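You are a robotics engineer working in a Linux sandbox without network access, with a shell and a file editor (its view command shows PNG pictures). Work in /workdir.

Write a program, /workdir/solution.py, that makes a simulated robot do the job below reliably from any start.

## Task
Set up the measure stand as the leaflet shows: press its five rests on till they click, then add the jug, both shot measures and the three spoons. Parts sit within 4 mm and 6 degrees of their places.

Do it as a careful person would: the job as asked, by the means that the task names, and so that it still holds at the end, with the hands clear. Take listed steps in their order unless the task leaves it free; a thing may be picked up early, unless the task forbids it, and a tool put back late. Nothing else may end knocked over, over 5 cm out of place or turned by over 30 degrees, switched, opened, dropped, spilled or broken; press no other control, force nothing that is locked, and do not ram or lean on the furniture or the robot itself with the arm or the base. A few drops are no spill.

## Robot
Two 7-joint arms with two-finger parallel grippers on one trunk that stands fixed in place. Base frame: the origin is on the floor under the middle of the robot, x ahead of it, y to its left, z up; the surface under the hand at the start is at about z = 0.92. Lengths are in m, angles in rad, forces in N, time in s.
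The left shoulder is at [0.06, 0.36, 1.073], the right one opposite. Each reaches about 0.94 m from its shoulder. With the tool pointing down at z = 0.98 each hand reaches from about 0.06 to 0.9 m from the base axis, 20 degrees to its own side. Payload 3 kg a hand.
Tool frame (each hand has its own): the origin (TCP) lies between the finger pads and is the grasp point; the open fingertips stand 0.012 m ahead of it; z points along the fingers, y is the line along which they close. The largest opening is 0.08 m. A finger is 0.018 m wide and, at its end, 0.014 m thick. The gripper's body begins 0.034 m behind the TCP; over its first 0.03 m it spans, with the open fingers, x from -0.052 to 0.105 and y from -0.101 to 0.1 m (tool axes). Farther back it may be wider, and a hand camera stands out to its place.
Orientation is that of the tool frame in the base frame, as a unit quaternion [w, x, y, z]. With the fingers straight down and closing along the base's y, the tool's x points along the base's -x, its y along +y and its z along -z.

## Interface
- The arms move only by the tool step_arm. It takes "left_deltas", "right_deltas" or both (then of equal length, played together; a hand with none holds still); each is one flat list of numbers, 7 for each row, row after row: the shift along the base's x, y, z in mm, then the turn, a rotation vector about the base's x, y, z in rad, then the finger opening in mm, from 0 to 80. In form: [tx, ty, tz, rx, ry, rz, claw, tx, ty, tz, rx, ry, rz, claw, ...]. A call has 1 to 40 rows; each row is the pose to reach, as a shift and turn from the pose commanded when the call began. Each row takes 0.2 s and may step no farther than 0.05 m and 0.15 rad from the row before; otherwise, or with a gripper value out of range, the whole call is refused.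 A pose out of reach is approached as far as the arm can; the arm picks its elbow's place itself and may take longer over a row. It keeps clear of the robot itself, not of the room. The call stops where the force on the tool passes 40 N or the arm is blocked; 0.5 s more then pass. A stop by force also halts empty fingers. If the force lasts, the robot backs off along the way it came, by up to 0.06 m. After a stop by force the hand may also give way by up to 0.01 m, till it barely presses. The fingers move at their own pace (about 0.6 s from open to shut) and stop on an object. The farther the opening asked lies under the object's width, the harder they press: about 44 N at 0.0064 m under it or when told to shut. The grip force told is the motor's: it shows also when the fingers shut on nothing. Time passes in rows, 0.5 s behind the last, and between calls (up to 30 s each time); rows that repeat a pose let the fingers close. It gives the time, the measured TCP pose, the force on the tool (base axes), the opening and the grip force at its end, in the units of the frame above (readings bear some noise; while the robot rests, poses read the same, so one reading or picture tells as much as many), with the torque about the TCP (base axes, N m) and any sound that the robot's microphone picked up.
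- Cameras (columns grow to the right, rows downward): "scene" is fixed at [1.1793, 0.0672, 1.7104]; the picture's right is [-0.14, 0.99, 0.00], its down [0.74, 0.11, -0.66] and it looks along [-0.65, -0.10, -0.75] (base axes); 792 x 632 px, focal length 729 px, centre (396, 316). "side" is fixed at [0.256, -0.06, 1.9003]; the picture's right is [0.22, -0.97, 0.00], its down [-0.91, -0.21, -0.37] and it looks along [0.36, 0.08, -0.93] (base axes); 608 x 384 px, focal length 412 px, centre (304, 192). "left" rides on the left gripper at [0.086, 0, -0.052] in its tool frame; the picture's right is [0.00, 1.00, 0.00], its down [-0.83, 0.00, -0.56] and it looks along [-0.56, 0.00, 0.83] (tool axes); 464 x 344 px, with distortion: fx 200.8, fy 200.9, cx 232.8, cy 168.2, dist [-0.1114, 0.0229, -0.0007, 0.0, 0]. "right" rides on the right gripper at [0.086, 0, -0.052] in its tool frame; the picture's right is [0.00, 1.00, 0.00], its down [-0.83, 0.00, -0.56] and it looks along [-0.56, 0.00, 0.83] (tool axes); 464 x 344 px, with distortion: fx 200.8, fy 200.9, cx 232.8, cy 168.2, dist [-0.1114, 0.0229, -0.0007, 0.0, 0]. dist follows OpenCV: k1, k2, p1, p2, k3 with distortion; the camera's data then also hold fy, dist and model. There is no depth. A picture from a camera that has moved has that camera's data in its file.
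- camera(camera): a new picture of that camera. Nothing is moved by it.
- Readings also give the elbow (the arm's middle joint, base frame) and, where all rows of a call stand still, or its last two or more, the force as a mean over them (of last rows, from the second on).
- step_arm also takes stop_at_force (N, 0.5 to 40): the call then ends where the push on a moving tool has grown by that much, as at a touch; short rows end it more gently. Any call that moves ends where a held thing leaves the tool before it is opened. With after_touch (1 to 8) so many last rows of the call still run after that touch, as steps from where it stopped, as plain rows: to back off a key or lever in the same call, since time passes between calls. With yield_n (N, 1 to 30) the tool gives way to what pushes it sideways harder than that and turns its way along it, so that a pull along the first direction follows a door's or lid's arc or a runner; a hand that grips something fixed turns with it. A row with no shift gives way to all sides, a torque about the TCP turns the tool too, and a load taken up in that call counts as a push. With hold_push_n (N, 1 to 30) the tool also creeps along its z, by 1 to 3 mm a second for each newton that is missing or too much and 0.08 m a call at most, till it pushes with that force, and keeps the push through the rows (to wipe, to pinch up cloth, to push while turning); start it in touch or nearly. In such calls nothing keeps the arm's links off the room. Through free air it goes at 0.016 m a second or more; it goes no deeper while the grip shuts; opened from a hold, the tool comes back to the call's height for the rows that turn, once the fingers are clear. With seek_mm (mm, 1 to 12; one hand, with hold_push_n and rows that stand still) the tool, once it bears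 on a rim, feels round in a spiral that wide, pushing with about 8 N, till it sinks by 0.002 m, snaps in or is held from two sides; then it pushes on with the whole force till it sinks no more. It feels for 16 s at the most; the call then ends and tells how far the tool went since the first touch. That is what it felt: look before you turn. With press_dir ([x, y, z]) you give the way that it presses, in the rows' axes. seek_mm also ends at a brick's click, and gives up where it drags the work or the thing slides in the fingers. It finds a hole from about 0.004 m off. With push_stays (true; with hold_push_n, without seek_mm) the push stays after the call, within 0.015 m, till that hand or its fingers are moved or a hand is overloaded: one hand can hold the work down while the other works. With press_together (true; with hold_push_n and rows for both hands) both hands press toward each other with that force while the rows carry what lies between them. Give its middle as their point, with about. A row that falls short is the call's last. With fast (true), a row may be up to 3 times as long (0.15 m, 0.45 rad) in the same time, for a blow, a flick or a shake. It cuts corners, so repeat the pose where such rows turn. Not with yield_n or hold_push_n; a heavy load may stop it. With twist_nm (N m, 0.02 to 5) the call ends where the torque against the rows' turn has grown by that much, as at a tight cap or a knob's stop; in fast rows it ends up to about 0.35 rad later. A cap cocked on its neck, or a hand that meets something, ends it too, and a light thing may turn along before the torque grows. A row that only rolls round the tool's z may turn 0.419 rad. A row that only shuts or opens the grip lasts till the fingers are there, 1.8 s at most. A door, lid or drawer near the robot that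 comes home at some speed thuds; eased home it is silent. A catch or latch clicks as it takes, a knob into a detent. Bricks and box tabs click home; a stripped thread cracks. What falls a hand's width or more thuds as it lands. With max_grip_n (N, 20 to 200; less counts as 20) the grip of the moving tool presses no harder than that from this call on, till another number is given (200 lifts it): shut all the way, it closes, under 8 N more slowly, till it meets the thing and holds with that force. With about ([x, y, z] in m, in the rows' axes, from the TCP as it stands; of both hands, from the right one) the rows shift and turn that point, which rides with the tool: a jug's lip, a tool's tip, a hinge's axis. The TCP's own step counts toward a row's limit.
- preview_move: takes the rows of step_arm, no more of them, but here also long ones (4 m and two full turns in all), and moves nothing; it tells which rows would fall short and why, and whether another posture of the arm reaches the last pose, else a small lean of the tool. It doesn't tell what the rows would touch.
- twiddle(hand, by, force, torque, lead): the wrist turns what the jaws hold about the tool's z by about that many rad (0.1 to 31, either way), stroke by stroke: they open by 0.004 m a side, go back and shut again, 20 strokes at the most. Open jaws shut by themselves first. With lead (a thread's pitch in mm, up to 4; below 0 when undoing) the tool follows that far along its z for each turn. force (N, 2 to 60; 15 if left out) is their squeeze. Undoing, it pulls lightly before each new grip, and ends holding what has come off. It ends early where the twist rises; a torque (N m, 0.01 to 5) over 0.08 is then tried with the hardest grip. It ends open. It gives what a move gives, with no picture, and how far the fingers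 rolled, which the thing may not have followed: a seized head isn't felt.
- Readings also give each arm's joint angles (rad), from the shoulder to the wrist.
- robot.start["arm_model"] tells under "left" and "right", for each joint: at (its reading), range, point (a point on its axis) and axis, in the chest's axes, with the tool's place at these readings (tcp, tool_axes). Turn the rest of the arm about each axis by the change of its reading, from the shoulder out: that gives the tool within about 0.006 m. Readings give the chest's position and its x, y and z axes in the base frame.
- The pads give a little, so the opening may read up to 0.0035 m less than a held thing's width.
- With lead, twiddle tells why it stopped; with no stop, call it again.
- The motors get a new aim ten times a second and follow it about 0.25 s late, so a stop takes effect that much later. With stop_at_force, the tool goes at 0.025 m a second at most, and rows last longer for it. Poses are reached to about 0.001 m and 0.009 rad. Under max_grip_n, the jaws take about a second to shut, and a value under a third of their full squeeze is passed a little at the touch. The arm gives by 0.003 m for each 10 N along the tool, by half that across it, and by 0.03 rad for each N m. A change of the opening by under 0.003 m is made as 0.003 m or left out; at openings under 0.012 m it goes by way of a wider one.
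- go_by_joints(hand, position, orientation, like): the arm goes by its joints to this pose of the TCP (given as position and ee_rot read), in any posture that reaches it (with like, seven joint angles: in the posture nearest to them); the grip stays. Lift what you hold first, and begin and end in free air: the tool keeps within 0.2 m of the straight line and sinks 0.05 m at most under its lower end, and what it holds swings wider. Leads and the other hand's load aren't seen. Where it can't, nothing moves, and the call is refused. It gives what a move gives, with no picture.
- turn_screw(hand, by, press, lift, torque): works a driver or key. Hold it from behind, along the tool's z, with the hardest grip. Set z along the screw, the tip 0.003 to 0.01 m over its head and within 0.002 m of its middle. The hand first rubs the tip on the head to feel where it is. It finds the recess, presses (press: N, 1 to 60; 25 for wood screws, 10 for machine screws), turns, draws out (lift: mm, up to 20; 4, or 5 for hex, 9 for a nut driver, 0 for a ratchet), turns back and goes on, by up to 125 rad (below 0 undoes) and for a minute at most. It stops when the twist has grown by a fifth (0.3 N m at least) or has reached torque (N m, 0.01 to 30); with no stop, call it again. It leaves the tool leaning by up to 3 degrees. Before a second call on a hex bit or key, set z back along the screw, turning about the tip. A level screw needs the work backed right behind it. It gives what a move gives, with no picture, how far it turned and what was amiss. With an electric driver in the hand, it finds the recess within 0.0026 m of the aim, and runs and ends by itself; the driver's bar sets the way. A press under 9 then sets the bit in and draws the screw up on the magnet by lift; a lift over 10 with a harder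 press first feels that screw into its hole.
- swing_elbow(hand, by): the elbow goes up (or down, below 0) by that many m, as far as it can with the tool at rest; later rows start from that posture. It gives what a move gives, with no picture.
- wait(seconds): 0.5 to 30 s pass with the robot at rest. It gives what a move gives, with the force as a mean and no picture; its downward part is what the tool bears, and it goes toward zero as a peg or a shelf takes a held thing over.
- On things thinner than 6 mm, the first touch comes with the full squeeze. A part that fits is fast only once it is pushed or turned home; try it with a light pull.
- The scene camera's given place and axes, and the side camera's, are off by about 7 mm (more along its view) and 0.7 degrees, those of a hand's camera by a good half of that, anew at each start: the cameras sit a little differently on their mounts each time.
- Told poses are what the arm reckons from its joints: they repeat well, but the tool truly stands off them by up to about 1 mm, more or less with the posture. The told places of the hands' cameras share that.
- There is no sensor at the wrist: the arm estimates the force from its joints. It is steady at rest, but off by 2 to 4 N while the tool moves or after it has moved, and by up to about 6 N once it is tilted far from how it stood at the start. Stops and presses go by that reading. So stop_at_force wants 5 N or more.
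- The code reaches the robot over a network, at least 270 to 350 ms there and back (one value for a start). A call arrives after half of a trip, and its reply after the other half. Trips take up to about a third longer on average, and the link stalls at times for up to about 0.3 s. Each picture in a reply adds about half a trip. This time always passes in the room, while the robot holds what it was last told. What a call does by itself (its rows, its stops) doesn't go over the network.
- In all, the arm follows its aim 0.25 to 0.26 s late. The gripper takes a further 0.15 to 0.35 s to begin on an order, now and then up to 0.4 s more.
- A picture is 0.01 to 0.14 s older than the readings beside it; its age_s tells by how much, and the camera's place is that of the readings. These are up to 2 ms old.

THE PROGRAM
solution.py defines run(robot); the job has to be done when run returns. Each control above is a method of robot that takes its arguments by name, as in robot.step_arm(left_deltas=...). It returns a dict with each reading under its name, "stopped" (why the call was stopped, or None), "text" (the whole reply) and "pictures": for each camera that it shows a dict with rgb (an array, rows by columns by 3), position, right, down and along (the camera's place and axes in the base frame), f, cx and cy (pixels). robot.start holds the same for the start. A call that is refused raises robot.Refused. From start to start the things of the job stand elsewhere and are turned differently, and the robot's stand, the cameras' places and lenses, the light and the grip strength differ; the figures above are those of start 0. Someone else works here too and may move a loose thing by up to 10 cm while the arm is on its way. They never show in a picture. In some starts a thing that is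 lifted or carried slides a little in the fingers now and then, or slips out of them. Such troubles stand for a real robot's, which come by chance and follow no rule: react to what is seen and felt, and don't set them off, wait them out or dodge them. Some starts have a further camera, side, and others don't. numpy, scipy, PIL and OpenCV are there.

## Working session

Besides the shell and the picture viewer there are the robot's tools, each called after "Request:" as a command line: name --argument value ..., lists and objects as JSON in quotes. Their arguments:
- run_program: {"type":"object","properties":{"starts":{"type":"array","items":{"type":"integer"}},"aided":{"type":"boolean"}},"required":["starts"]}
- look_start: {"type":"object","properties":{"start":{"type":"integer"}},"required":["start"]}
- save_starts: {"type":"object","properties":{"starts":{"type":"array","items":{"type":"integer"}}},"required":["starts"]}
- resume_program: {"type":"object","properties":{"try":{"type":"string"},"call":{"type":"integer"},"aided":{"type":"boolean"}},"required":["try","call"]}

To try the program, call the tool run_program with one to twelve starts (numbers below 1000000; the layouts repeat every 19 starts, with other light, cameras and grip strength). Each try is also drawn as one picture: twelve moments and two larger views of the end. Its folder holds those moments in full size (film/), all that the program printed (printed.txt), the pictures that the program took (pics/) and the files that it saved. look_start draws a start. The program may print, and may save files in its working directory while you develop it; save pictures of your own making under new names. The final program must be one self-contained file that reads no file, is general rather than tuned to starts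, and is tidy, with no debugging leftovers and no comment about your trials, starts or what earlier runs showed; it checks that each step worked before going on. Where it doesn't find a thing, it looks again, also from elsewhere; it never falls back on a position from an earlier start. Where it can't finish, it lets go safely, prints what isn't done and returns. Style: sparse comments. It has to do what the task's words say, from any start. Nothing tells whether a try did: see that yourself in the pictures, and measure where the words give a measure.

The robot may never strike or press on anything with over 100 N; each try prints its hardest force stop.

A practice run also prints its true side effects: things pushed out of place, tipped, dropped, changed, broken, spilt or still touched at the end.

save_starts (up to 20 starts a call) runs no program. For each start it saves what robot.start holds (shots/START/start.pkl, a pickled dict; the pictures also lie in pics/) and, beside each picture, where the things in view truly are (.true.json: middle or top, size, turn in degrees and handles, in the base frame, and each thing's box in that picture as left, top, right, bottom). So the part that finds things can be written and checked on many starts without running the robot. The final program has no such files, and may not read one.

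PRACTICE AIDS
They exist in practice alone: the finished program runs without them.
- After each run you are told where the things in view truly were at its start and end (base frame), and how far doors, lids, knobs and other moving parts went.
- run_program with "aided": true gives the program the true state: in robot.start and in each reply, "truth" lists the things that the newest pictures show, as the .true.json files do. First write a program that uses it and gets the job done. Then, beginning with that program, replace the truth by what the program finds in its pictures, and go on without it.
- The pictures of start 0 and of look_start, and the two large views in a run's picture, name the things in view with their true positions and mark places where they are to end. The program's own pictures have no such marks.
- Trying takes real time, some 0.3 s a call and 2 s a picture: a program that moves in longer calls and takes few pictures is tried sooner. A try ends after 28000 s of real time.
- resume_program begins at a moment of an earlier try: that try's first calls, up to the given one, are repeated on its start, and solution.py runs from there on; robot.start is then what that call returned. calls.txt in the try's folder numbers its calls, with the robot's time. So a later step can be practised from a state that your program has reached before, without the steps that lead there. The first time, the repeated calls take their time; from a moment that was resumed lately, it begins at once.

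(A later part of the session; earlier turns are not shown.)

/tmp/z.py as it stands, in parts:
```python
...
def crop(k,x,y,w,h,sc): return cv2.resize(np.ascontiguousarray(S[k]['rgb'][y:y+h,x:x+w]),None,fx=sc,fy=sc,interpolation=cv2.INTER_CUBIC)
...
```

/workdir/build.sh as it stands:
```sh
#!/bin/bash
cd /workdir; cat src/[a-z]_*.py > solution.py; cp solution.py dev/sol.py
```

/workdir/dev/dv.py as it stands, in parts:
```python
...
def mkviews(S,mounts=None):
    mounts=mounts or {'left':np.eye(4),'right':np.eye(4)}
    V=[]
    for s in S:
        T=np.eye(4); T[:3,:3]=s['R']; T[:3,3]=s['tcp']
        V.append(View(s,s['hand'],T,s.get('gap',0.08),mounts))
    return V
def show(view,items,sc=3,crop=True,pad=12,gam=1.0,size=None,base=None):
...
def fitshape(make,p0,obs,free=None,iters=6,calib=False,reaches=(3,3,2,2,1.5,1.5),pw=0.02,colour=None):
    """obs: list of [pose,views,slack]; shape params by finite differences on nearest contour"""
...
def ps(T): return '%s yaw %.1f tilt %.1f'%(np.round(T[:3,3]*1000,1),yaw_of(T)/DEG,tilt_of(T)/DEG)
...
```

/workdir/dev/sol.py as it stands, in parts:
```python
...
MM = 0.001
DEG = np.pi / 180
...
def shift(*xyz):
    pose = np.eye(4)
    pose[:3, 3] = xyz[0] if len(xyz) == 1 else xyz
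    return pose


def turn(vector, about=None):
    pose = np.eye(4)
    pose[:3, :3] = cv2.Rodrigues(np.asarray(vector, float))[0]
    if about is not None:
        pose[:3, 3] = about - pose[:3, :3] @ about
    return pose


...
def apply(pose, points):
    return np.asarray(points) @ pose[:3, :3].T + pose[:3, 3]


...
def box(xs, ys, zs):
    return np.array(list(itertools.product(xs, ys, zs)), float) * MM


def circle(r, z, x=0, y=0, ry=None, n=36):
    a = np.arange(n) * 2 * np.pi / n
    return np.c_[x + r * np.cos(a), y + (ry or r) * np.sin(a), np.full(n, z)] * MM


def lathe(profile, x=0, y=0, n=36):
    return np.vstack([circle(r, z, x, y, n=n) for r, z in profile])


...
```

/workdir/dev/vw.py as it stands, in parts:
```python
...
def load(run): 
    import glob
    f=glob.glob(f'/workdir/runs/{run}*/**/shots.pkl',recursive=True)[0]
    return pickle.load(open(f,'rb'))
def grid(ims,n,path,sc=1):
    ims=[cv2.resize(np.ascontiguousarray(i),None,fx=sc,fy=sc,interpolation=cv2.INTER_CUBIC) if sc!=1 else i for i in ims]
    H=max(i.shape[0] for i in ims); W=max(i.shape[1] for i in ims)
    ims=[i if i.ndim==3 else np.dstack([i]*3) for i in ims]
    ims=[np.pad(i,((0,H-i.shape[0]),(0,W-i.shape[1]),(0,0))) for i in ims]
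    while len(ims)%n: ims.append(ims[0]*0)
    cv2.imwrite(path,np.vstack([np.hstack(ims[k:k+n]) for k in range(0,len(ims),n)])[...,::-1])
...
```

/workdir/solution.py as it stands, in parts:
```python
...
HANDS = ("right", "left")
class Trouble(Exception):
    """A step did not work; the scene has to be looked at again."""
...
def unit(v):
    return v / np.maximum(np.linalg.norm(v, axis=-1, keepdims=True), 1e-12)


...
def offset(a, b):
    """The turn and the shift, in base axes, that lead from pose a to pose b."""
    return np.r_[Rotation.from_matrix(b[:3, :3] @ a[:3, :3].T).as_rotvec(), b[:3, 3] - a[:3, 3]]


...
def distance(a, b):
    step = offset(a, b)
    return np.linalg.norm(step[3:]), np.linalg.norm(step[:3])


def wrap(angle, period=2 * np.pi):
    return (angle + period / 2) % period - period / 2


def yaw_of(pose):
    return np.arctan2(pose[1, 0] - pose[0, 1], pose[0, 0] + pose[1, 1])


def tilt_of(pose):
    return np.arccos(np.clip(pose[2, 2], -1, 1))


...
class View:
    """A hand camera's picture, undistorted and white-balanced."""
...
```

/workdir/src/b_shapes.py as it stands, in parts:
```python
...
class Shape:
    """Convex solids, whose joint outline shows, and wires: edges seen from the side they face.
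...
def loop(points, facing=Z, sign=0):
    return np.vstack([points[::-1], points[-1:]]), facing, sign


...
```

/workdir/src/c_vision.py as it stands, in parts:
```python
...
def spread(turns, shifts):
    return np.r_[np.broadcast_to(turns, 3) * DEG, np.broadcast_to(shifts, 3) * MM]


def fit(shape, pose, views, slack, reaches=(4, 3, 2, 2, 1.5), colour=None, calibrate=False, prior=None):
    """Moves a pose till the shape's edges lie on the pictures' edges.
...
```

View /workdir/v/a.png

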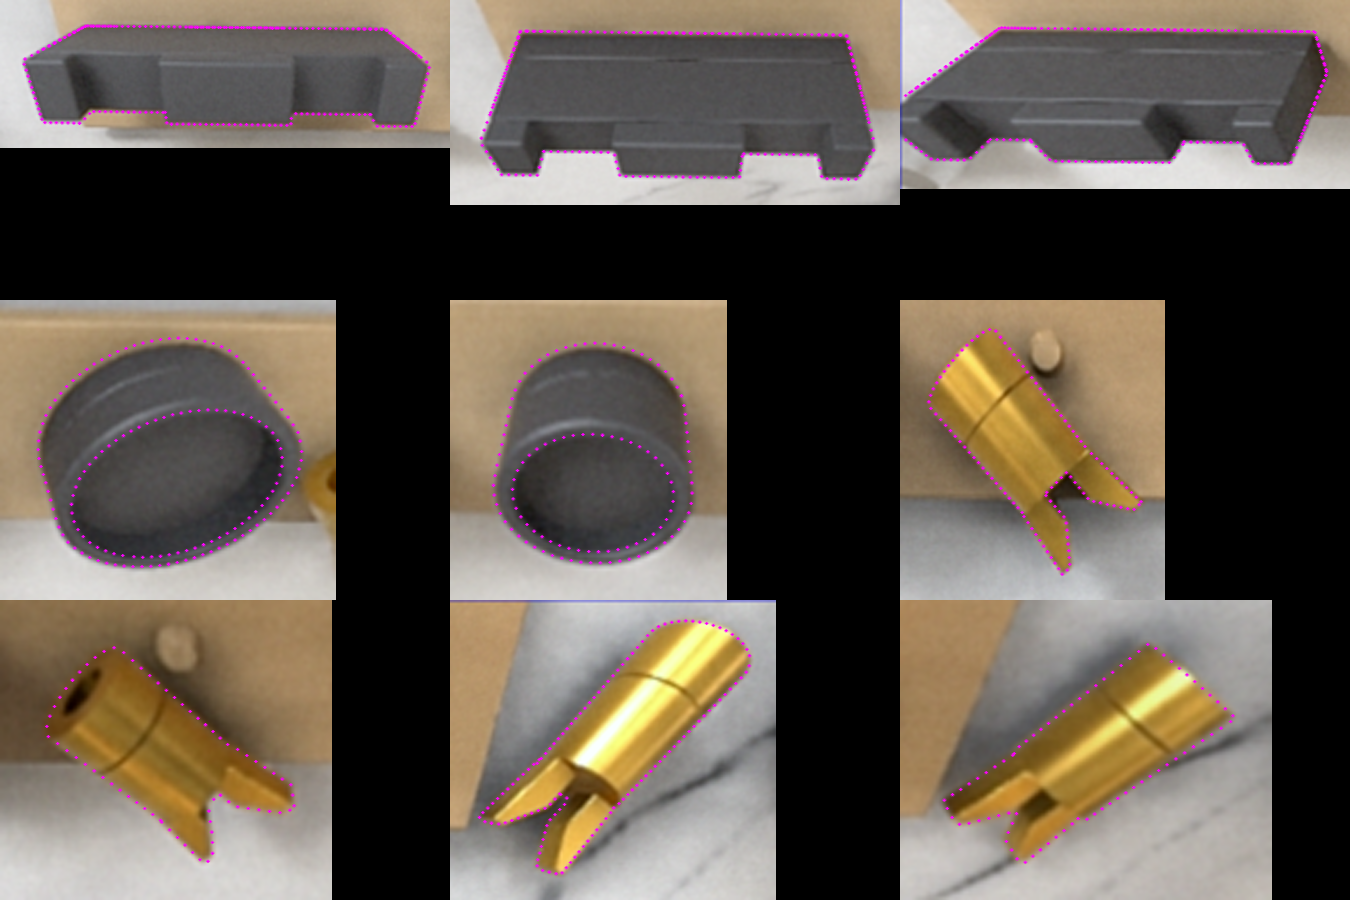

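```bash
cd /workdir && cat > /tmp/t4.py <<'E'
import sys,pickle; sys.path.insert(0,'/workdir/dev')
from dv import *
V=mkviews(load('004'),pickle.load(open('/workdir/dev/m004.pkl','rb')))
ims=[]
# spoon frame: origin under the bowl, handle along +y
def spoon(r,h,w,L,t,dz):
    a=np.linspace(0.15,np.pi/2,8)
    bowl=lathe([(r*np.sin(k),h-h*np.cos(k)) for k in a])
    return Shape([bowl,box((-w,w),(r-1,L),(h+dz-t,h+dz))],[loop(circle(r-1,h))])
for c,yaw,tilt,p,vs in (((0.571,0.266,0.925),1,12,dict(r=19.5,h=20,w=7.5,L=91.5,t=1.5,dz=0),[15,16,17,18]),((0.485,0.222,0.923),-24,9,dict(r=13.5,h=14,w=7.5,L=85.5,t=1.5,dz=0),[17,18,21,15])):
    T=shift(c)@turn(Z*yaw*DEG)@turn(-X*tilt*DEG)@shift(0,-(p['L']-p['r'])/2000,-p['h']/2000)
    vv=[V[k] for k in vs]
    T=fit(spoon(**p),T,vv,spread([3,3,3],[3,3,1]),(5,4,3,2))
    obs=[[T,vv,spread(3,[3,3,1])]]; p=fitshape(spoon,p,obs,pw=.5); print(ps(obs[0][0]))
    ims+=[show(v,[(spoon(**p),obs[0][0])],size=(450,260)) for v in vv[:2]]
def meas(r,h): return Shape([lathe([(r,0),(r,h)])],[loop(circle(r-.5,h))])
for c,p,vs in (((0.688,0.351),dict(r=18.5,h=26),[19,20,16]),((0.462,0.092),dict(r=18.5,h=76),[21,11])):
    vv=[V[k] for k in vs]; T=fit(meas(**p),shift(*c,0.92),vv,spread(.1,[3,3,.3]))
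    obs=[[T,vv,spread(.1,[3,3,.3])]]; p=fitshape(meas,p,obs,pw=.5); print(ps(obs[0][0]))
    ims+=[show(vv[1 if p['h']<30 else 0],[(meas(**p),obs[0][0])],size=(450,260))]
# bar spoon: origin on the shaft's axis at the middle, disc at +y
def bar(a,b,d,yb,zb,r,R,yd,t):
    k=np.linspace(0.2,np.pi/2,6)
    bowl=np.vstack([circle(b*np.sin(q),zb-d*np.cos(q),0,yb,ry=a*np.sin(q)) for q in k])
    rod=lambda r,y0,y1: lathe([(r,y0),(r,y1)],n=24)[:,[0,2,1]]
    return Shape([bowl,rod(r,yb+a-1,yd),rod(R,yd-t,yd)],[loop(circle(b-.7,zb,0,yb,ry=a-.7))])
p=dict(a=20,b=14,d=8,yb=-117,zb=0,r=2.2,R=13,yd=137,t=2)
T=shift(0.541,-0.037,0.9315)@turn(Z*2*DEG)@turn(X*1*DEG)
vv=[V[k] for k in (7,8,0,2,3,14,21,17,11)]
T=fit(bar(**p),T,vv,spread([1,5,1],[3,3,2]),(5,4,3,2))
obs=[[T,vv,spread([1,5,1],[3,3,1])]]; p=fitshape(bar,p,obs,pw=.5); print(ps(obs[0][0]),np.round(obs[0][0][:3,:3],3))
ims+=[show(V[k],[(bar(**p),obs[0][0])],size=(450,260)) for k in (7,8,17)]
def jug(r0,r1,h,hr,y0,y1,z0,z1):
    bar_=lambda A,B: np.vstack([np.array(P)*MM+hr*MM*d for P in (A,B) for d in [Rotation.random(60,random_state=1).apply(X)]])
    return Shape([lathe([(r0,0),(r1,h)],n=48),bar_((0,r1-3,z1),(0,y1-5,z1)),bar_((0,y1,z1-6),(0,y0,z0+6)),bar_((0,y0-5,z0),(0,r0,z0))],[loop(circle(r1,h,n=48))])
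p=dict(r0=38,r1=49,h=107,hr=5.5,y0=78,y1=84,z0=30,z1=92)
for yaw in (148,):
  T=shift(0.56,0.514,0.92)@turn(Z*(yaw-180-90)*DEG)@shift(0,-0.0155,0)
  vv=V[22:25]
  T=fit(jug(**p),T,vv,spread([.1,.1,3],[5,5,.3]),(8,6,5,4,3,2)); print(ps(T))
  ims+=[show(v,[(jug(**p),T)],size=(450,260)) for v in vv]
grid(ims,3,'/workdir/v/a.png')
E
export OMP_NUM_THREADS=1; time python3 /tmp/t4.py
```

```text
rms 0.344 w 0.3 {'r': 19.94, 'h': 21.08, 'w': 7.33, 'L': 89.78, 't': 1.3, 'dz': 0.02}
[572.3 229.1 921.2] yaw 1.3 tilt 12.4
rms 0.326 w 0.3 {'r': 13.87, 'h': 14.02, 'w': 7.03, 'L': 83.74, 't': 1.36, 'dz': -0.32}
[471.3 189.2 922. ] yaw -24.5 tilt 9.1
rms 0.321 w 0.31 {'r': 18.38, 'h': 26.32}
[689.2 351.4 920.3] yaw -0.0 tilt 0.0
rms 0.293 w 0.38 {'r': 18.25, 'h': 76.3}
[461.9  92.5 920.3] yaw 0.0 tilt 0.0
rms 0.411 w 0.2 {'a': 19.99, 'b': 14.01, 'd': 8.43, 'yb': -116.73, 'zb': 1.43, 'r': 1.59, 'R': 12.57, 'yd': 136.4, 't': 1.8}
[541.4 -36.4 930. ] yaw 1.8 tilt 2.0 [[ 0.999 -0.032 -0.026]
 [ 0.032  0.999 -0.023]
 [ 0.027  0.022  0.999]]
[544.7 524.2 920.1] yaw -123.0 tilt 0.0
real	0m2.344s
user	0m2.286s
sys	0m0.100s
```

View /workdir/v/a.png

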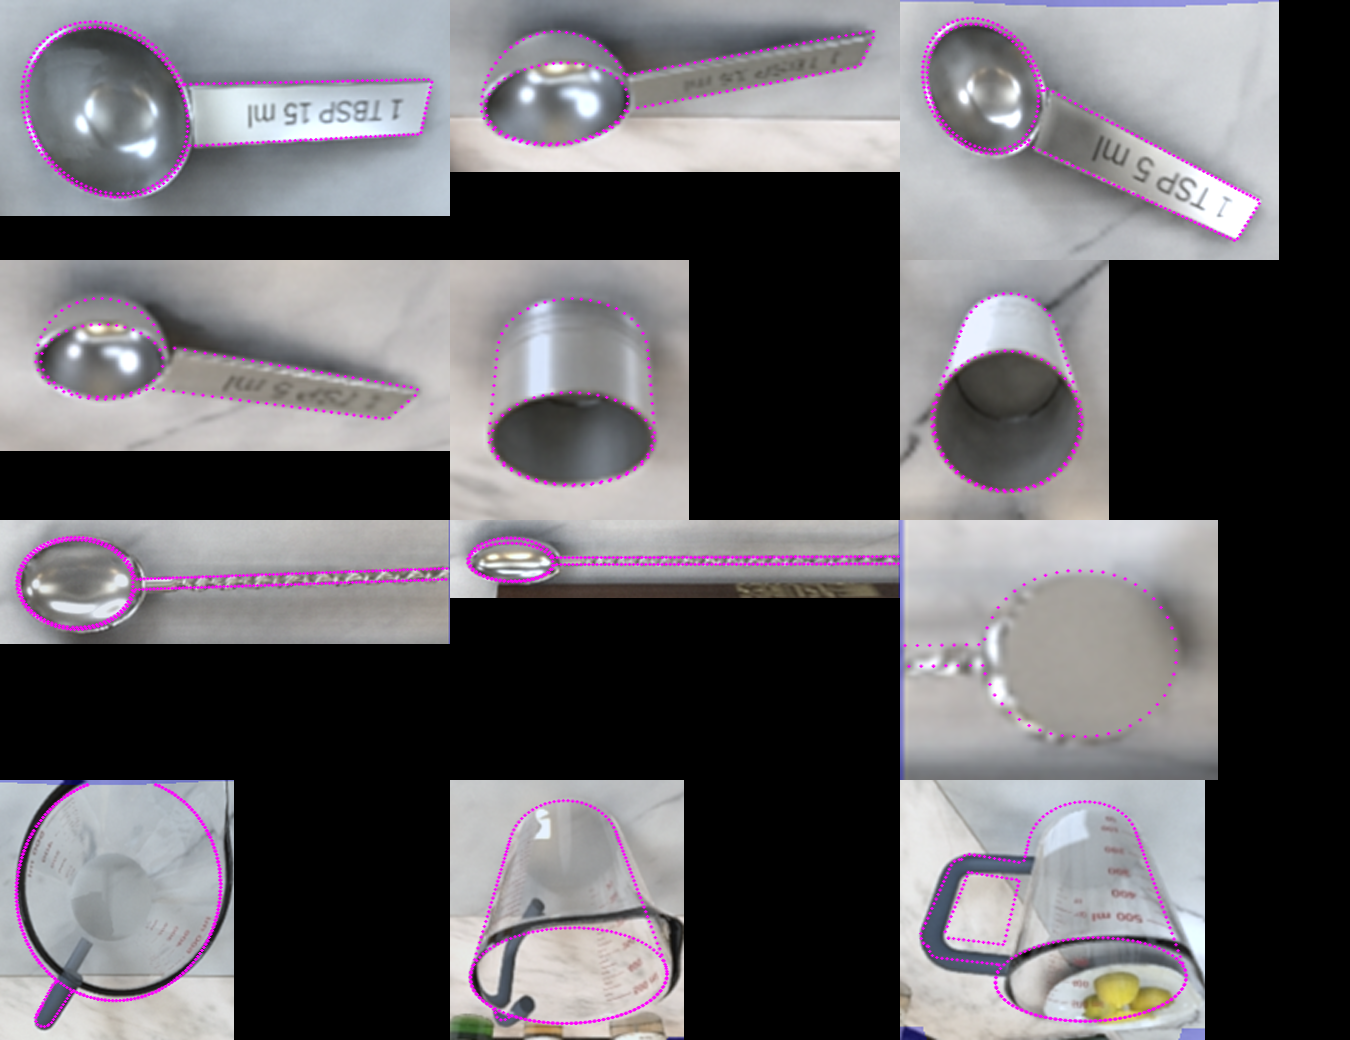

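```bash
cd /workdir && cat >> src/b_shapes.py <<'E'
def fork_shape():
    corners = ((3, 24.3), (8.3, 24.3), (10.3, 37.9), (8.3, 37.9), (3, 30.8))
    prong = np.array([(x, y, z) for x, z in corners for y in (-2.9, 2.9)]) * MM
    return Shape([lathe([(8.45, 0), (8.45, 24.3)], n=24), prong, prong * [-1, 1, 1]], colour="brass")


def handle_rest_shape():
    blocks = (((-41.8, 41.8), 27.3), ((-14, 14), 33.9), ((33.2, 41.8), 33.9), ((-41.8, -33.2), 33.9))
    return Shape([box(xs, (-7, 7), (0, top)) for xs, top in blocks], colour="black")


def cup_shape(radius, height):
    return Shape([lathe([(radius, 0), (radius, height)])], [loop(circle(radius - 3.1, height))], "black")


def measure_shape(height):
    return Shape([lathe([(18.35, 0), (18.35, height)])], [loop(circle(17.9, height))])


def spoon_shape(radius, depth, length):
    bowl = lathe([(radius * np.sin(a), depth * (1 - np.cos(a))) for a in np.linspace(0.2, np.pi / 2, 6)], n=28)
    return Shape([bowl, box((-7.3, 7.3), (radius - 1, length), (depth - 1.4, depth))],
                 [loop(circle(radius - 1, depth))])


def bar_spoon_shape():
    """Its origin is the middle of the shaft."""
    def rod(radius, start, end, n):
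        return lathe([(radius, start), (radius, end)], n=n)[:, [0, 2, 1]]

    bowl = np.vstack([circle(14 * np.sin(a), 1 - 8.5 * np.cos(a), 0, -116, 21 * np.sin(a), 28)
                      for a in np.linspace(0.2, np.pi / 2, 4)])
    return Shape([bowl, rod(1.8, -96, 136, 8), rod(12.8, 134.8, 136.8, 24)],
                 [loop(circle(13.3, 1, 0, -116, 20.3))])


STAND_TOP, PEG_TOP = 14, 21.7
RINGS = {"jug": (16, 105, 40), "double measure": (40, 25, 20), "single measure": (-8, -12, 20)}
PEGS = ((-52, 90), (-52, -60), (46, -75), (-18, -75), (37.3, -135), (-9.8, -135))


def stand_shape():
    wires = [loop(circle(3.05, PEG_TOP, x, y, n=16), Z, -1) for x, y in PEGS]
    for x, y, r in RINGS.values():
        wires += [loop(circle(r - 0.25, PEG_TOP, x, y, n=64), Z, 1), loop(circle(r + 3.15, PEG_TOP, x, y, n=64), Z, -1)]
    return Shape([box((-67.2, 67.2), (-164.6, 164.6), (0, STAND_TOP - 0.4))], wires, "dark")


E
cat > src/e_arm.py <<'E'
# ---------------------------------------------------------------- arms

DOWN = np.diag([-1.0, 1, -1, 1])


def tool_pose(position, yaw=0.0, pitch=0.0, roll=0.0):
    """Fingers down; a positive pitch swings them toward the camera's side."""
    return shift(position) @ turn(Z * yaw) @ turn(X * roll) @ turn(Y * pitch) @ DOWN


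class Arm:
    def __init__(self, rig, hand):
        self.rig, self.hand = rig, hand
        self.side = 1 if hand == "left" else -1
        self.opening = 0.08
        model, start = rig.robot.start["arm_model"][hand], rig.robot.start
        self.chest = shift(np.array(start["chest position"]))
        self.chest[:3, :3] = np.array(start["chest axes"]).T
        self.rest, self.limits = np.array(model["at"]), np.array(model["range"])
        self.points, self.axes = np.array(model["point"]), unit(np.array(model["axis"]))
        self.rest_tool = shift(np.array(model["tcp"]))
        self.rest_tool[:3, :3] = Rotation.from_matrix(np.array(model["tool_axes"]).T).as_matrix()
        self.shoulder = apply(self.chest, self.points[0])

    def reading(self, name):
        return np.array(self.rig.reply[f"{self.hand}_{name}"], float)

    @property
    def pose(self):
        pose = shift(self.reading("position"))
        pose[:3, :3] = Rotation.from_quat(np.roll(self.reading("ee_rot"), -1)).as_matrix()
        return pose

    @property
    def gap(self):
        return float(self.reading("finger_gap"))

    def forward(self, joints):
        """The tool's pose, and each joint's place and axis."""
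        link, points, axes = self.chest, [], []
        for point, axis, angle in zip(self.points, self.axes, joints - self.rest):
            points.append(apply(link, point))
            axes.append(link[:3, :3] @ axis)
            link = link @ turn(axis * angle, point)
        return link @ self.rest_tool, np.array(points), np.array(axes)

    def wind(self, pose):
        """The pose's yaw, counted within the wrist's range, and its lean."""
        reach = pose[:3, 3] - self.shoulder
        middle = np.arctan2(reach[1], reach[0]) - self.side * np.pi / 4
        yaw = middle + wrap(yaw_of(pose @ DOWN) - middle)
        return yaw, Rotation.from_matrix((turn(-Z * yaw) @ pose @ DOWN)[:3, :3]).as_rotvec()

    def between(self, a, b, speed=0.045, spin=0.14):
        """Poses from a to b that never wind the wrist past its ends."""
        (yaw_a, lean_a), (yaw_b, lean_b) = self.wind(a), self.wind(b)
        if abs(wrap(yaw_b - yaw_a)) < 0.3:
            yaw_b = yaw_a + wrap(yaw_b - yaw_a)
        n = int(max(distance(a, b)[0] / speed, (abs(yaw_b - yaw_a) + np.linalg.norm(lean_b - lean_a)) / spin)) + 1
        return [shift(a[:3, 3] + k * (b - a)[:3, 3]) @ turn(Z * (yaw_a + k * (yaw_b - yaw_a)))
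                @ turn(lean_a + k * (lean_b - lean_a)) @ DOWN for k in np.arange(1, n + 1) / n]

    def send(self, poses, **options):
        """Plays poses as rows; returns the reply."""
        for i in range(0, len(poses), 40):
            here, rows = self.pose, []
            for pose in poses[i:i + 40]:
                step = offset(here, pose)
                rows += [*(step[3:] / MM), *step[:3], self.opening / MM]
            reply = self.rig.call("step_arm", **{f"{self.hand}_deltas": [float(x) for x in rows]}, **options)
            if reply["stopped"]:
                break
        return reply

    def move(self, *waypoints, speed=0.045, **options):
        path = [self.pose]
        for waypoint in waypoints:
            path += self.between(path[-1], waypoint, speed)
        return self.send(path[1:], **options)

    def settle(self, target):
        """Takes out what the arm lags behind its aim."""
        for _ in range(3):
            gone, turned = distance(self.pose, target)
            if gone < 0.45 * MM and turned < 0.006 or gone > 0.01:
                return
            self.send([target])

    def set_fingers(self, opening, **options):
        self.opening = float(np.clip(opening, 0, 0.08))
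        return self.send([self.pose] * 2, **options)


class Rig:
    """The robot, with its latest reply."""

    def __init__(self, robot):
        self.robot, self.reply = robot, robot.start
        self.arms = {hand: Arm(self, hand) for hand in HANDS}
        self.mounts = {hand: np.eye(4) for hand in HANDS}

    def call(self, name, **arguments):
        try:
            self.reply = getattr(self.robot, name)(**arguments)
        except self.robot.Refused as refusal:
            raise Trouble(f"{name} was refused: {refusal}")
        return self.reply

    def look(self, hand):
        arm = self.arms[hand]
        picture = self.robot.camera(camera=hand)["pictures"][hand]
        return View(picture, hand, arm.pose, arm.gap, self.mounts)


E
cat > dev/dbg.py <<'E'

import pickle as _pk, time as _time
_SHOTS=[]
_vi=View.__init__
def _vinit(self,picture,hand,tool,gap,mounts):
    _vi(self,picture,hand,tool,gap,mounts); self.idx=len(_SHOTS)
    _SHOTS.append(dict(picture,hand=hand,tcp=tool[:3,3].copy(),R=tool[:3,:3].copy(),gap=gap,mounts={k:v.copy() for k,v in mounts.items()}))
View.__init__=_vinit
def _save(): _pk.dump(_SHOTS,open('shots.pkl','wb'))
def ps(T): return '%s yaw %.1f tilt %.1f'%(np.round(T[:3,3]*1000,1),yaw_of(T)/DEG,tilt_of(T)/DEG)
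def say(tag,arm):
    r=arm.rig.reply
    extra=[l for l in r['text'].split('\n') if not l.startswith(('left_','right_','chest','time','left joints','right joints'))]
    print(tag,ps(arm.pose@DOWN),'F',r[arm.hand+'_force'],'gap',arm.gap,'gf',r[arm.hand+'_grasp_force'],'|',r['stopped'],extra,[k for k in r if not k.startswith(('left','right','chest')) and k not in('time','text','stopped','pictures','truth')])
def tr(robot,name,cams=('scene','side')):
    out=[]
    for c in cams:
        try: out=[t for t in robot.camera(camera=c)['truth'] if t['name']==name]
        except robot.Refused: pass
        if out: break
    print('  truth',name,[(t['centre'],t['yaw'],t['tilt']) for t in out]); return out
E
cat > dev/exp.sh <<'E'
#!/bin/bash
cd /workdir; ./build.sh; cat dev/dbg.py $1 >> solution.py
E
chmod +x dev/exp.sh
cat > /tmp/e1.py <<'E'
def run(robot):
    rig=Rig(robot); a=rig.arms['right']
    T=robot.start['truth']; S=np.array([t for t in T if 'walnut' in t['name']][0]['centre'])-[0,0,0.011]
    rig.arms['left'].move(tool_pose([0.35,0.55,1.25]))
    def job(name,k,goal,gz,opening,yaw0,yaw1,off,seek):
        t=[t for t in T if t['name']==name][k]; c=np.array(t['centre']); c[2]=0.928
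        a.opening=opening
        g=tool_pose(c+[0,0,gz],yaw0)
        a.move(shift(0,0,0.09)@g); a.move(shift(0,0,0.03)@g); a.settle(shift(0,0,0.03)@g); a.move(g,speed=0.015,stop_at_force=10); say('down',a)
        a.set_fingers(0); say('shut',a); rig.look('right')
        a.move(shift(0,0,0.012)@g,speed=0.004); say('pull',a)
        a.move(shift(0,0,0.08)@g); say('up',a); rig.look('right')
        p=tool_pose(S+np.array(goal+(14,))*MM+[off,0,gz],yaw1)
        a.move(shift(0,0,0.07)@p,shift(0,0,0.03)@p); rig.look('right')
        a.move(shift(0,0,0.011)@p); a.settle(shift(0,0,0.011)@p); say('over',a); rig.look('right')
        print('  seat z',p[2,3])
        if seek:
            a.send([a.pose]*10,hold_push_n=28,seek_mm=4); say('seek',a)
        else:
            a.move(shift(0,0,-0.003)@p,speed=0.002,stop_at_force=8); say('touch',a)
            a.send([a.pose]*10,hold_push_n=28); say('press',a)
        rig.look('right')
        a.set_fingers(opening); say('open',a)
        a.move(shift(0,0,0.09)@p); rig.look('right'); tr(robot,name)
    job('brass fork rest',0,(-52,90),0.038,0.03,-3*DEG,0,0,False)
    job('brass fork rest',1,(-52,-60),0.038,0.03,-3*DEG,0,0.002,True)
    job('large spoon cup',0,(37.3,-135),0.015,0.053,90*DEG,0,0,False) if 0 else job('large spoon cup',0,(37.3,-135),0.015,0.052,60*DEG,0,0,False)
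    job('small spoon cup',0,(-9.8,-135),0.016,0.045,0,0,0.003,True)
    _save()
E
dev/exp.sh /tmp/e1.py
```

```text
(no output)
```

Request:
run_program --starts '[0]' --aided true

```text
start 0: the program ran to its end; ended at 133 s after 96 calls; force stops 0; side effects: none; picture: runs/005_start0/film.png
truly, at the start (base frame, m): walnut measure stand middle [0.736, -0.148, 0.931], turned -90.0 degrees; measuring jug middle [0.591, 0.293, 0.974], turned 142.0 degrees; double shot measure middle [0.568, -0.073, 0.958], turned -113.0 degrees; single shot measure middle [0.815, 0.148, 0.933], turned 16.0 degrees; measuring tablespoon middle [0.7, 0.096, 0.925], turned -81.0 degrees; measuring teaspoon middle [0.592, 0.125, 0.923], turned -103.0 degrees; bar spoon middle [0.624, -0.171, 0.932], turned -90.0 degrees; brass fork rest middle [0.566, -0.15, 0.947], turned -93.0 degrees; brass fork rest middle [0.564, -0.195, 0.947], turned -93.0 degrees; large spoon cup middle [0.561, -0.25, 0.937], turned -93.0 degrees; small spoon cup middle [0.558, -0.31, 0.939], turned -93.0 degrees; notched handle rest middle [0.584, -0.377, 0.935], turned -3.0 degrees; narrow parts board middle [0.56, -0.285, 0.926], turned -93.0 degrees; ice tongs middle [0.608, -0.565, 0.931], turned -87.0 degrees; cocktail strainer middle [0.744, -0.439, 0.927], turned -82.0 degrees; shaker lid middle [0.935, -0.465, 1.07], turned -90.0 degrees
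truly, at the end (base frame, m): walnut measure stand middle [0.736, -0.146, 0.931], turned -90.0 degrees; measuring jug middle [0.591, 0.293, 0.974], turned 142.0 degrees; double shot measure middle [0.568, -0.073, 0.958], turned -113.0 degrees; single shot measure middle [0.815, 0.148, 0.933], turned 16.0 degrees; measuring tablespoon middle [0.7, 0.096, 0.925], turned -81.0 degrees; measuring teaspoon middle [0.592, 0.125, 0.923], turned -103.0 degrees; bar spoon middle [0.624, -0.171, 0.932], turned -90.0 degrees; brass fork rest middle [0.685, -0.056, 0.953], turned -90.0 degrees; brass fork rest middle [0.684, -0.206, 0.953], turned -90.0 degrees; large spoon cup middle [0.779, -0.283, 0.949], turned -150.0 degrees; small spoon cup middle [0.726, -0.281, 0.945], turned -93.0 degrees; notched handle rest middle [0.584, -0.377, 0.935], turned -3.0 degrees; narrow parts board middle [0.56, -0.285, 0.926], turned -93.0 degrees; cocktail strainer middle [0.744, -0.439, 0.927], turned -82.0 degrees; measure stand leaflet middle [0.912, -0.15, 1.053], turned -90.0 degrees; shaker lid middle [0.935, -0.465, 1.07], turned -90.0 degrees
 None [] []
  truth brass fork rest [([0.684, -0.057, 0.953], -90.0, 0), ([0.683, -0.207, 0.953], -90.0, 0)]
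down [ 561.4 -249.1  942.8] yaw 59.7 tilt 0.3 F [-1.2, 0.6, 2.3] gap 0.0522 gf 0.1 | None [] []
shut [ 561.4 -249.1  943. ] yaw 59.7 tilt 0.3 F [-1.2, 0.6, 2.2] gap 0.042 gf 44.0 | None [] []
pull [ 561.2 -250.4  955.6] yaw 60.1 tilt 0.1 F [-1.0, 0.4, -0.3] gap 0.042 gf 43.5 | None [] []
up [ 561.2 -249.7 1022.9] yaw 60.0 tilt 0.1 F [-2.5, -0.3, -0.9] gap 0.042 gf 43.8 | None [] []
over [ 773.2 -282.1  959.9] yaw 0.2 tilt 0.1 F [-1.8, -0.2, 0.2] gap 0.042 gf 43.9 | None [] []
  seat z 0.9490000000000001
touch [ 773.6 -283.2  957. ] yaw 0.2 tilt 0.1 F [-1.0, 0.8, 1.5] gap 0.042 gf 43.5 | stopped in row 5 (right hand): the force on the tool changed by as much as was asked; the commanded pose now lies on the row's line, as far along as the tool got ["stopped in row 5 (right hand): the force on the tool changed by as much as was asked; the commanded pose now lies on the row's line, as far along as the tool got"] ['stopped in row 5 (right hand)']
press [ 774.7 -283.1  956.8] yaw 0.3 tilt 0.5 F [-6.9, -1.5, 27.4] gap 0.042 gf 43.6 | None [] []
open [ 776.  -283.   956.8] yaw 0.3 tilt 0.5 F [-0.4, 0.3, 1.2] gap 0.052 gf 0.1 | None [] []
  truth large spoon cup [([0.778, -0.284, 0.949], -150.0, 19)]
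down [ 558.5 -309.8  944.3] yaw 0.0 tilt 0.5 F [-1.2, 0.3, 0.8] gap 0.045 gf 0.1 | None [] []
shut [ 558.5 -309.8  944.2] yaw 0.0 tilt 0.5 F [-1.2, 0.4, 0.7] gap 0.032 gf 44.1 | None [] []
pull [ 558.4 -310.1  955.8] yaw -0.1 tilt 0.1 F [-1.8, 0.3, 0.1] gap 0.032 gf 44.2 | None [] []
up [ 557.2 -309.8 1024.2] yaw 0.0 tilt 0.4 F [-1.3, 0.6, 0.1] gap 0.032 gf 44.2 | None [] []
over [ 729.8 -282.4  961.7] yaw -0.1 tilt 0.3 F [-1.4, 0.3, 1.0] gap 0.032 gf 44.4 | None [] []
  seat z 0.9500000000000001
seek [ 725.9 -281.3  950.1] yaw -0.1 tilt 0.8 F [-2.1, -1.5, 1.8] gap 0.032 gf 43.8 | stopped in row 10 (right hand): it sank and bears again, or is held from two sides; the commanded pose is now the measured one ['the right tool went since the first touch: [-0.0041, 0.0012, -0.008]', 'heard: snap', 'stopped in row 10 (right hand): it sank and bears again, or is held from two sides; the commanded pose is now the measured one'] ['the right tool went since the first touch', 'heard', 'stopped in row 10 (right hand)']
open [ 725.9 -281.3  950.1] yaw -0.1 tilt 0.8 F [-1.6, -0.7, 0.4] gap 0.0452 gf 0.1 | None [] []
  truth small spoon cup [([0.726, -0.281, 0.945], -93.0, 0)]
```

```bash
cd /workdir; head -20 runs/005_start0/printed.txt | cut -c1-420; cat >> dev/dv.py <<'E'
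def raw(run,idx,n=4,sc=1,crop=None):
    S=load(run); ims=[S[i]['rgb'] if crop is None else S[i]['rgb'][crop[1]:crop[3],crop[0]:crop[2]] for i in idx]
    grid(ims,n,'/workdir/v/a.png',sc)
E
python3 -c "
import sys; sys.path.insert(0,'dev')
from dv import *
raw('005',[0,1,3,5,13,15,16,17],4,1.6,(110,130,350,344))"
```

```text
down [ 565.8 -149.7  965.5] yaw -2.7 tilt 0.1 F [-1.4, 0.3, 1.3] gap 0.0304 gf 0.1 | None [] []
shut [ 565.7 -149.8  965.6] yaw -2.7 tilt 0.1 F [-1.4, 0.0, 1.5] gap 0.0056 gf 43.7 | None [] []
pull [ 566.5 -149.9  978.3] yaw -3.3 tilt 0.1 F [-1.1, 0.1, 1.0] gap 0.0056 gf 45.0 | None [] []
up [ 565.8 -150.  1045.7] yaw -2.9 tilt 0.2 F [-1.4, -1.0, -0.2] gap 0.0056 gf 43.8 | None [] []
over [684.1 -57.9 983.1] yaw 0.0 tilt 0.2 F [-2.5, -0.5, 1.1] gap 0.0056 gf 43.5 | None [] []
  seat z 0.9720000000000001
touch [683.5 -57.8 972.7] yaw 0.0 tilt 0.3 F [-1.1, -0.3, 1.1] gap 0.0056 gf 44.2 | stopped in row 8 (right hand): the force on the tool changed by as much as was asked; the commanded pose now lies on the row's line, as far along as the tool got ["stopped in row 8 (right hand): the force on the tool changed by as much as was asked; the commanded pose now lies on the row's line, as far along as the tool got"] ['stoppe
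press [683.9 -57.8 971.6] yaw 0.2 tilt 0.3 F [-9.6, -2.9, 27.3] gap 0.0056 gf 44.1 | None ['heard: snap'] ['heard']
open [684.7 -57.7 971.6] yaw 0.1 tilt 0.3 F [-0.4, -0.5, 0.0] gap 0.0296 gf 0.0 | None [] []
  truth brass fork rest [([0.684, -0.058, 0.953], -90.0, 0), ([0.564, -0.195, 0.947], -93.0, 0)]
down [ 563.9 -195.   965.6] yaw -3.2 tilt 0.2 F [-1.3, -0.2, 0.9] gap 0.0296 gf 0.0 | None [] []
shut [ 563.7 -194.8  966.4] yaw -3.2 tilt 0.2 F [-1.1, -0.2, 0.0] gap 0.0054 gf 44.0 | None [] []
pull [ 564.8 -194.5  977.9] yaw -2.7 tilt 0.2 F [-1.6, -0.3, 0.1] gap 0.0054 gf 43.9 | None [] []
up [ 562.7 -195.6 1045.7] yaw -3.2 tilt 0.5 F [-1.5, 1.0, -1.4] gap 0.0054 gf 44.0 | None [] []
over [ 686.6 -208.2  983.8] yaw 0.1 tilt 0.3 F [-1.3, -1.4, 0.8] gap 0.0052 gf 43.9 | None [] []
  seat z 0.9720000000000001
seek [ 683.5 -206.1  972.3] yaw 0.1 tilt 0.4 F [-1.7, -1.4, 3.3] gap 0.0054 gf 44.0 | stopped in row 10 (right hand): it sank and bears again, or is held from two sides; the commanded pose is now the measured one ['the right tool went since the first touch: [-0.0033, 0.0019, -0.0081]', 'heard: snap', 'stopped in row 10 (right hand): it sank and bears again, or is held from two sides; the commanded pose is now the mea
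open [ 684.2 -206.   972.4] yaw 0.2 tilt 0.4 F [0.3, -0.2, 2.0] gap 0.0304 gf 0.0 | None [] []
  truth brass fork rest [([0.684, -0.057, 0.953], -90.0, 0), ([0.683, -0.207, 0.953], -90.0, 0)]
down [ 561.4 -249.1  942.8] yaw 59.7 tilt 0.3 F [-1.2, 0.6, 2.3] gap 0.0522 gf 0.1 | None [] []
```

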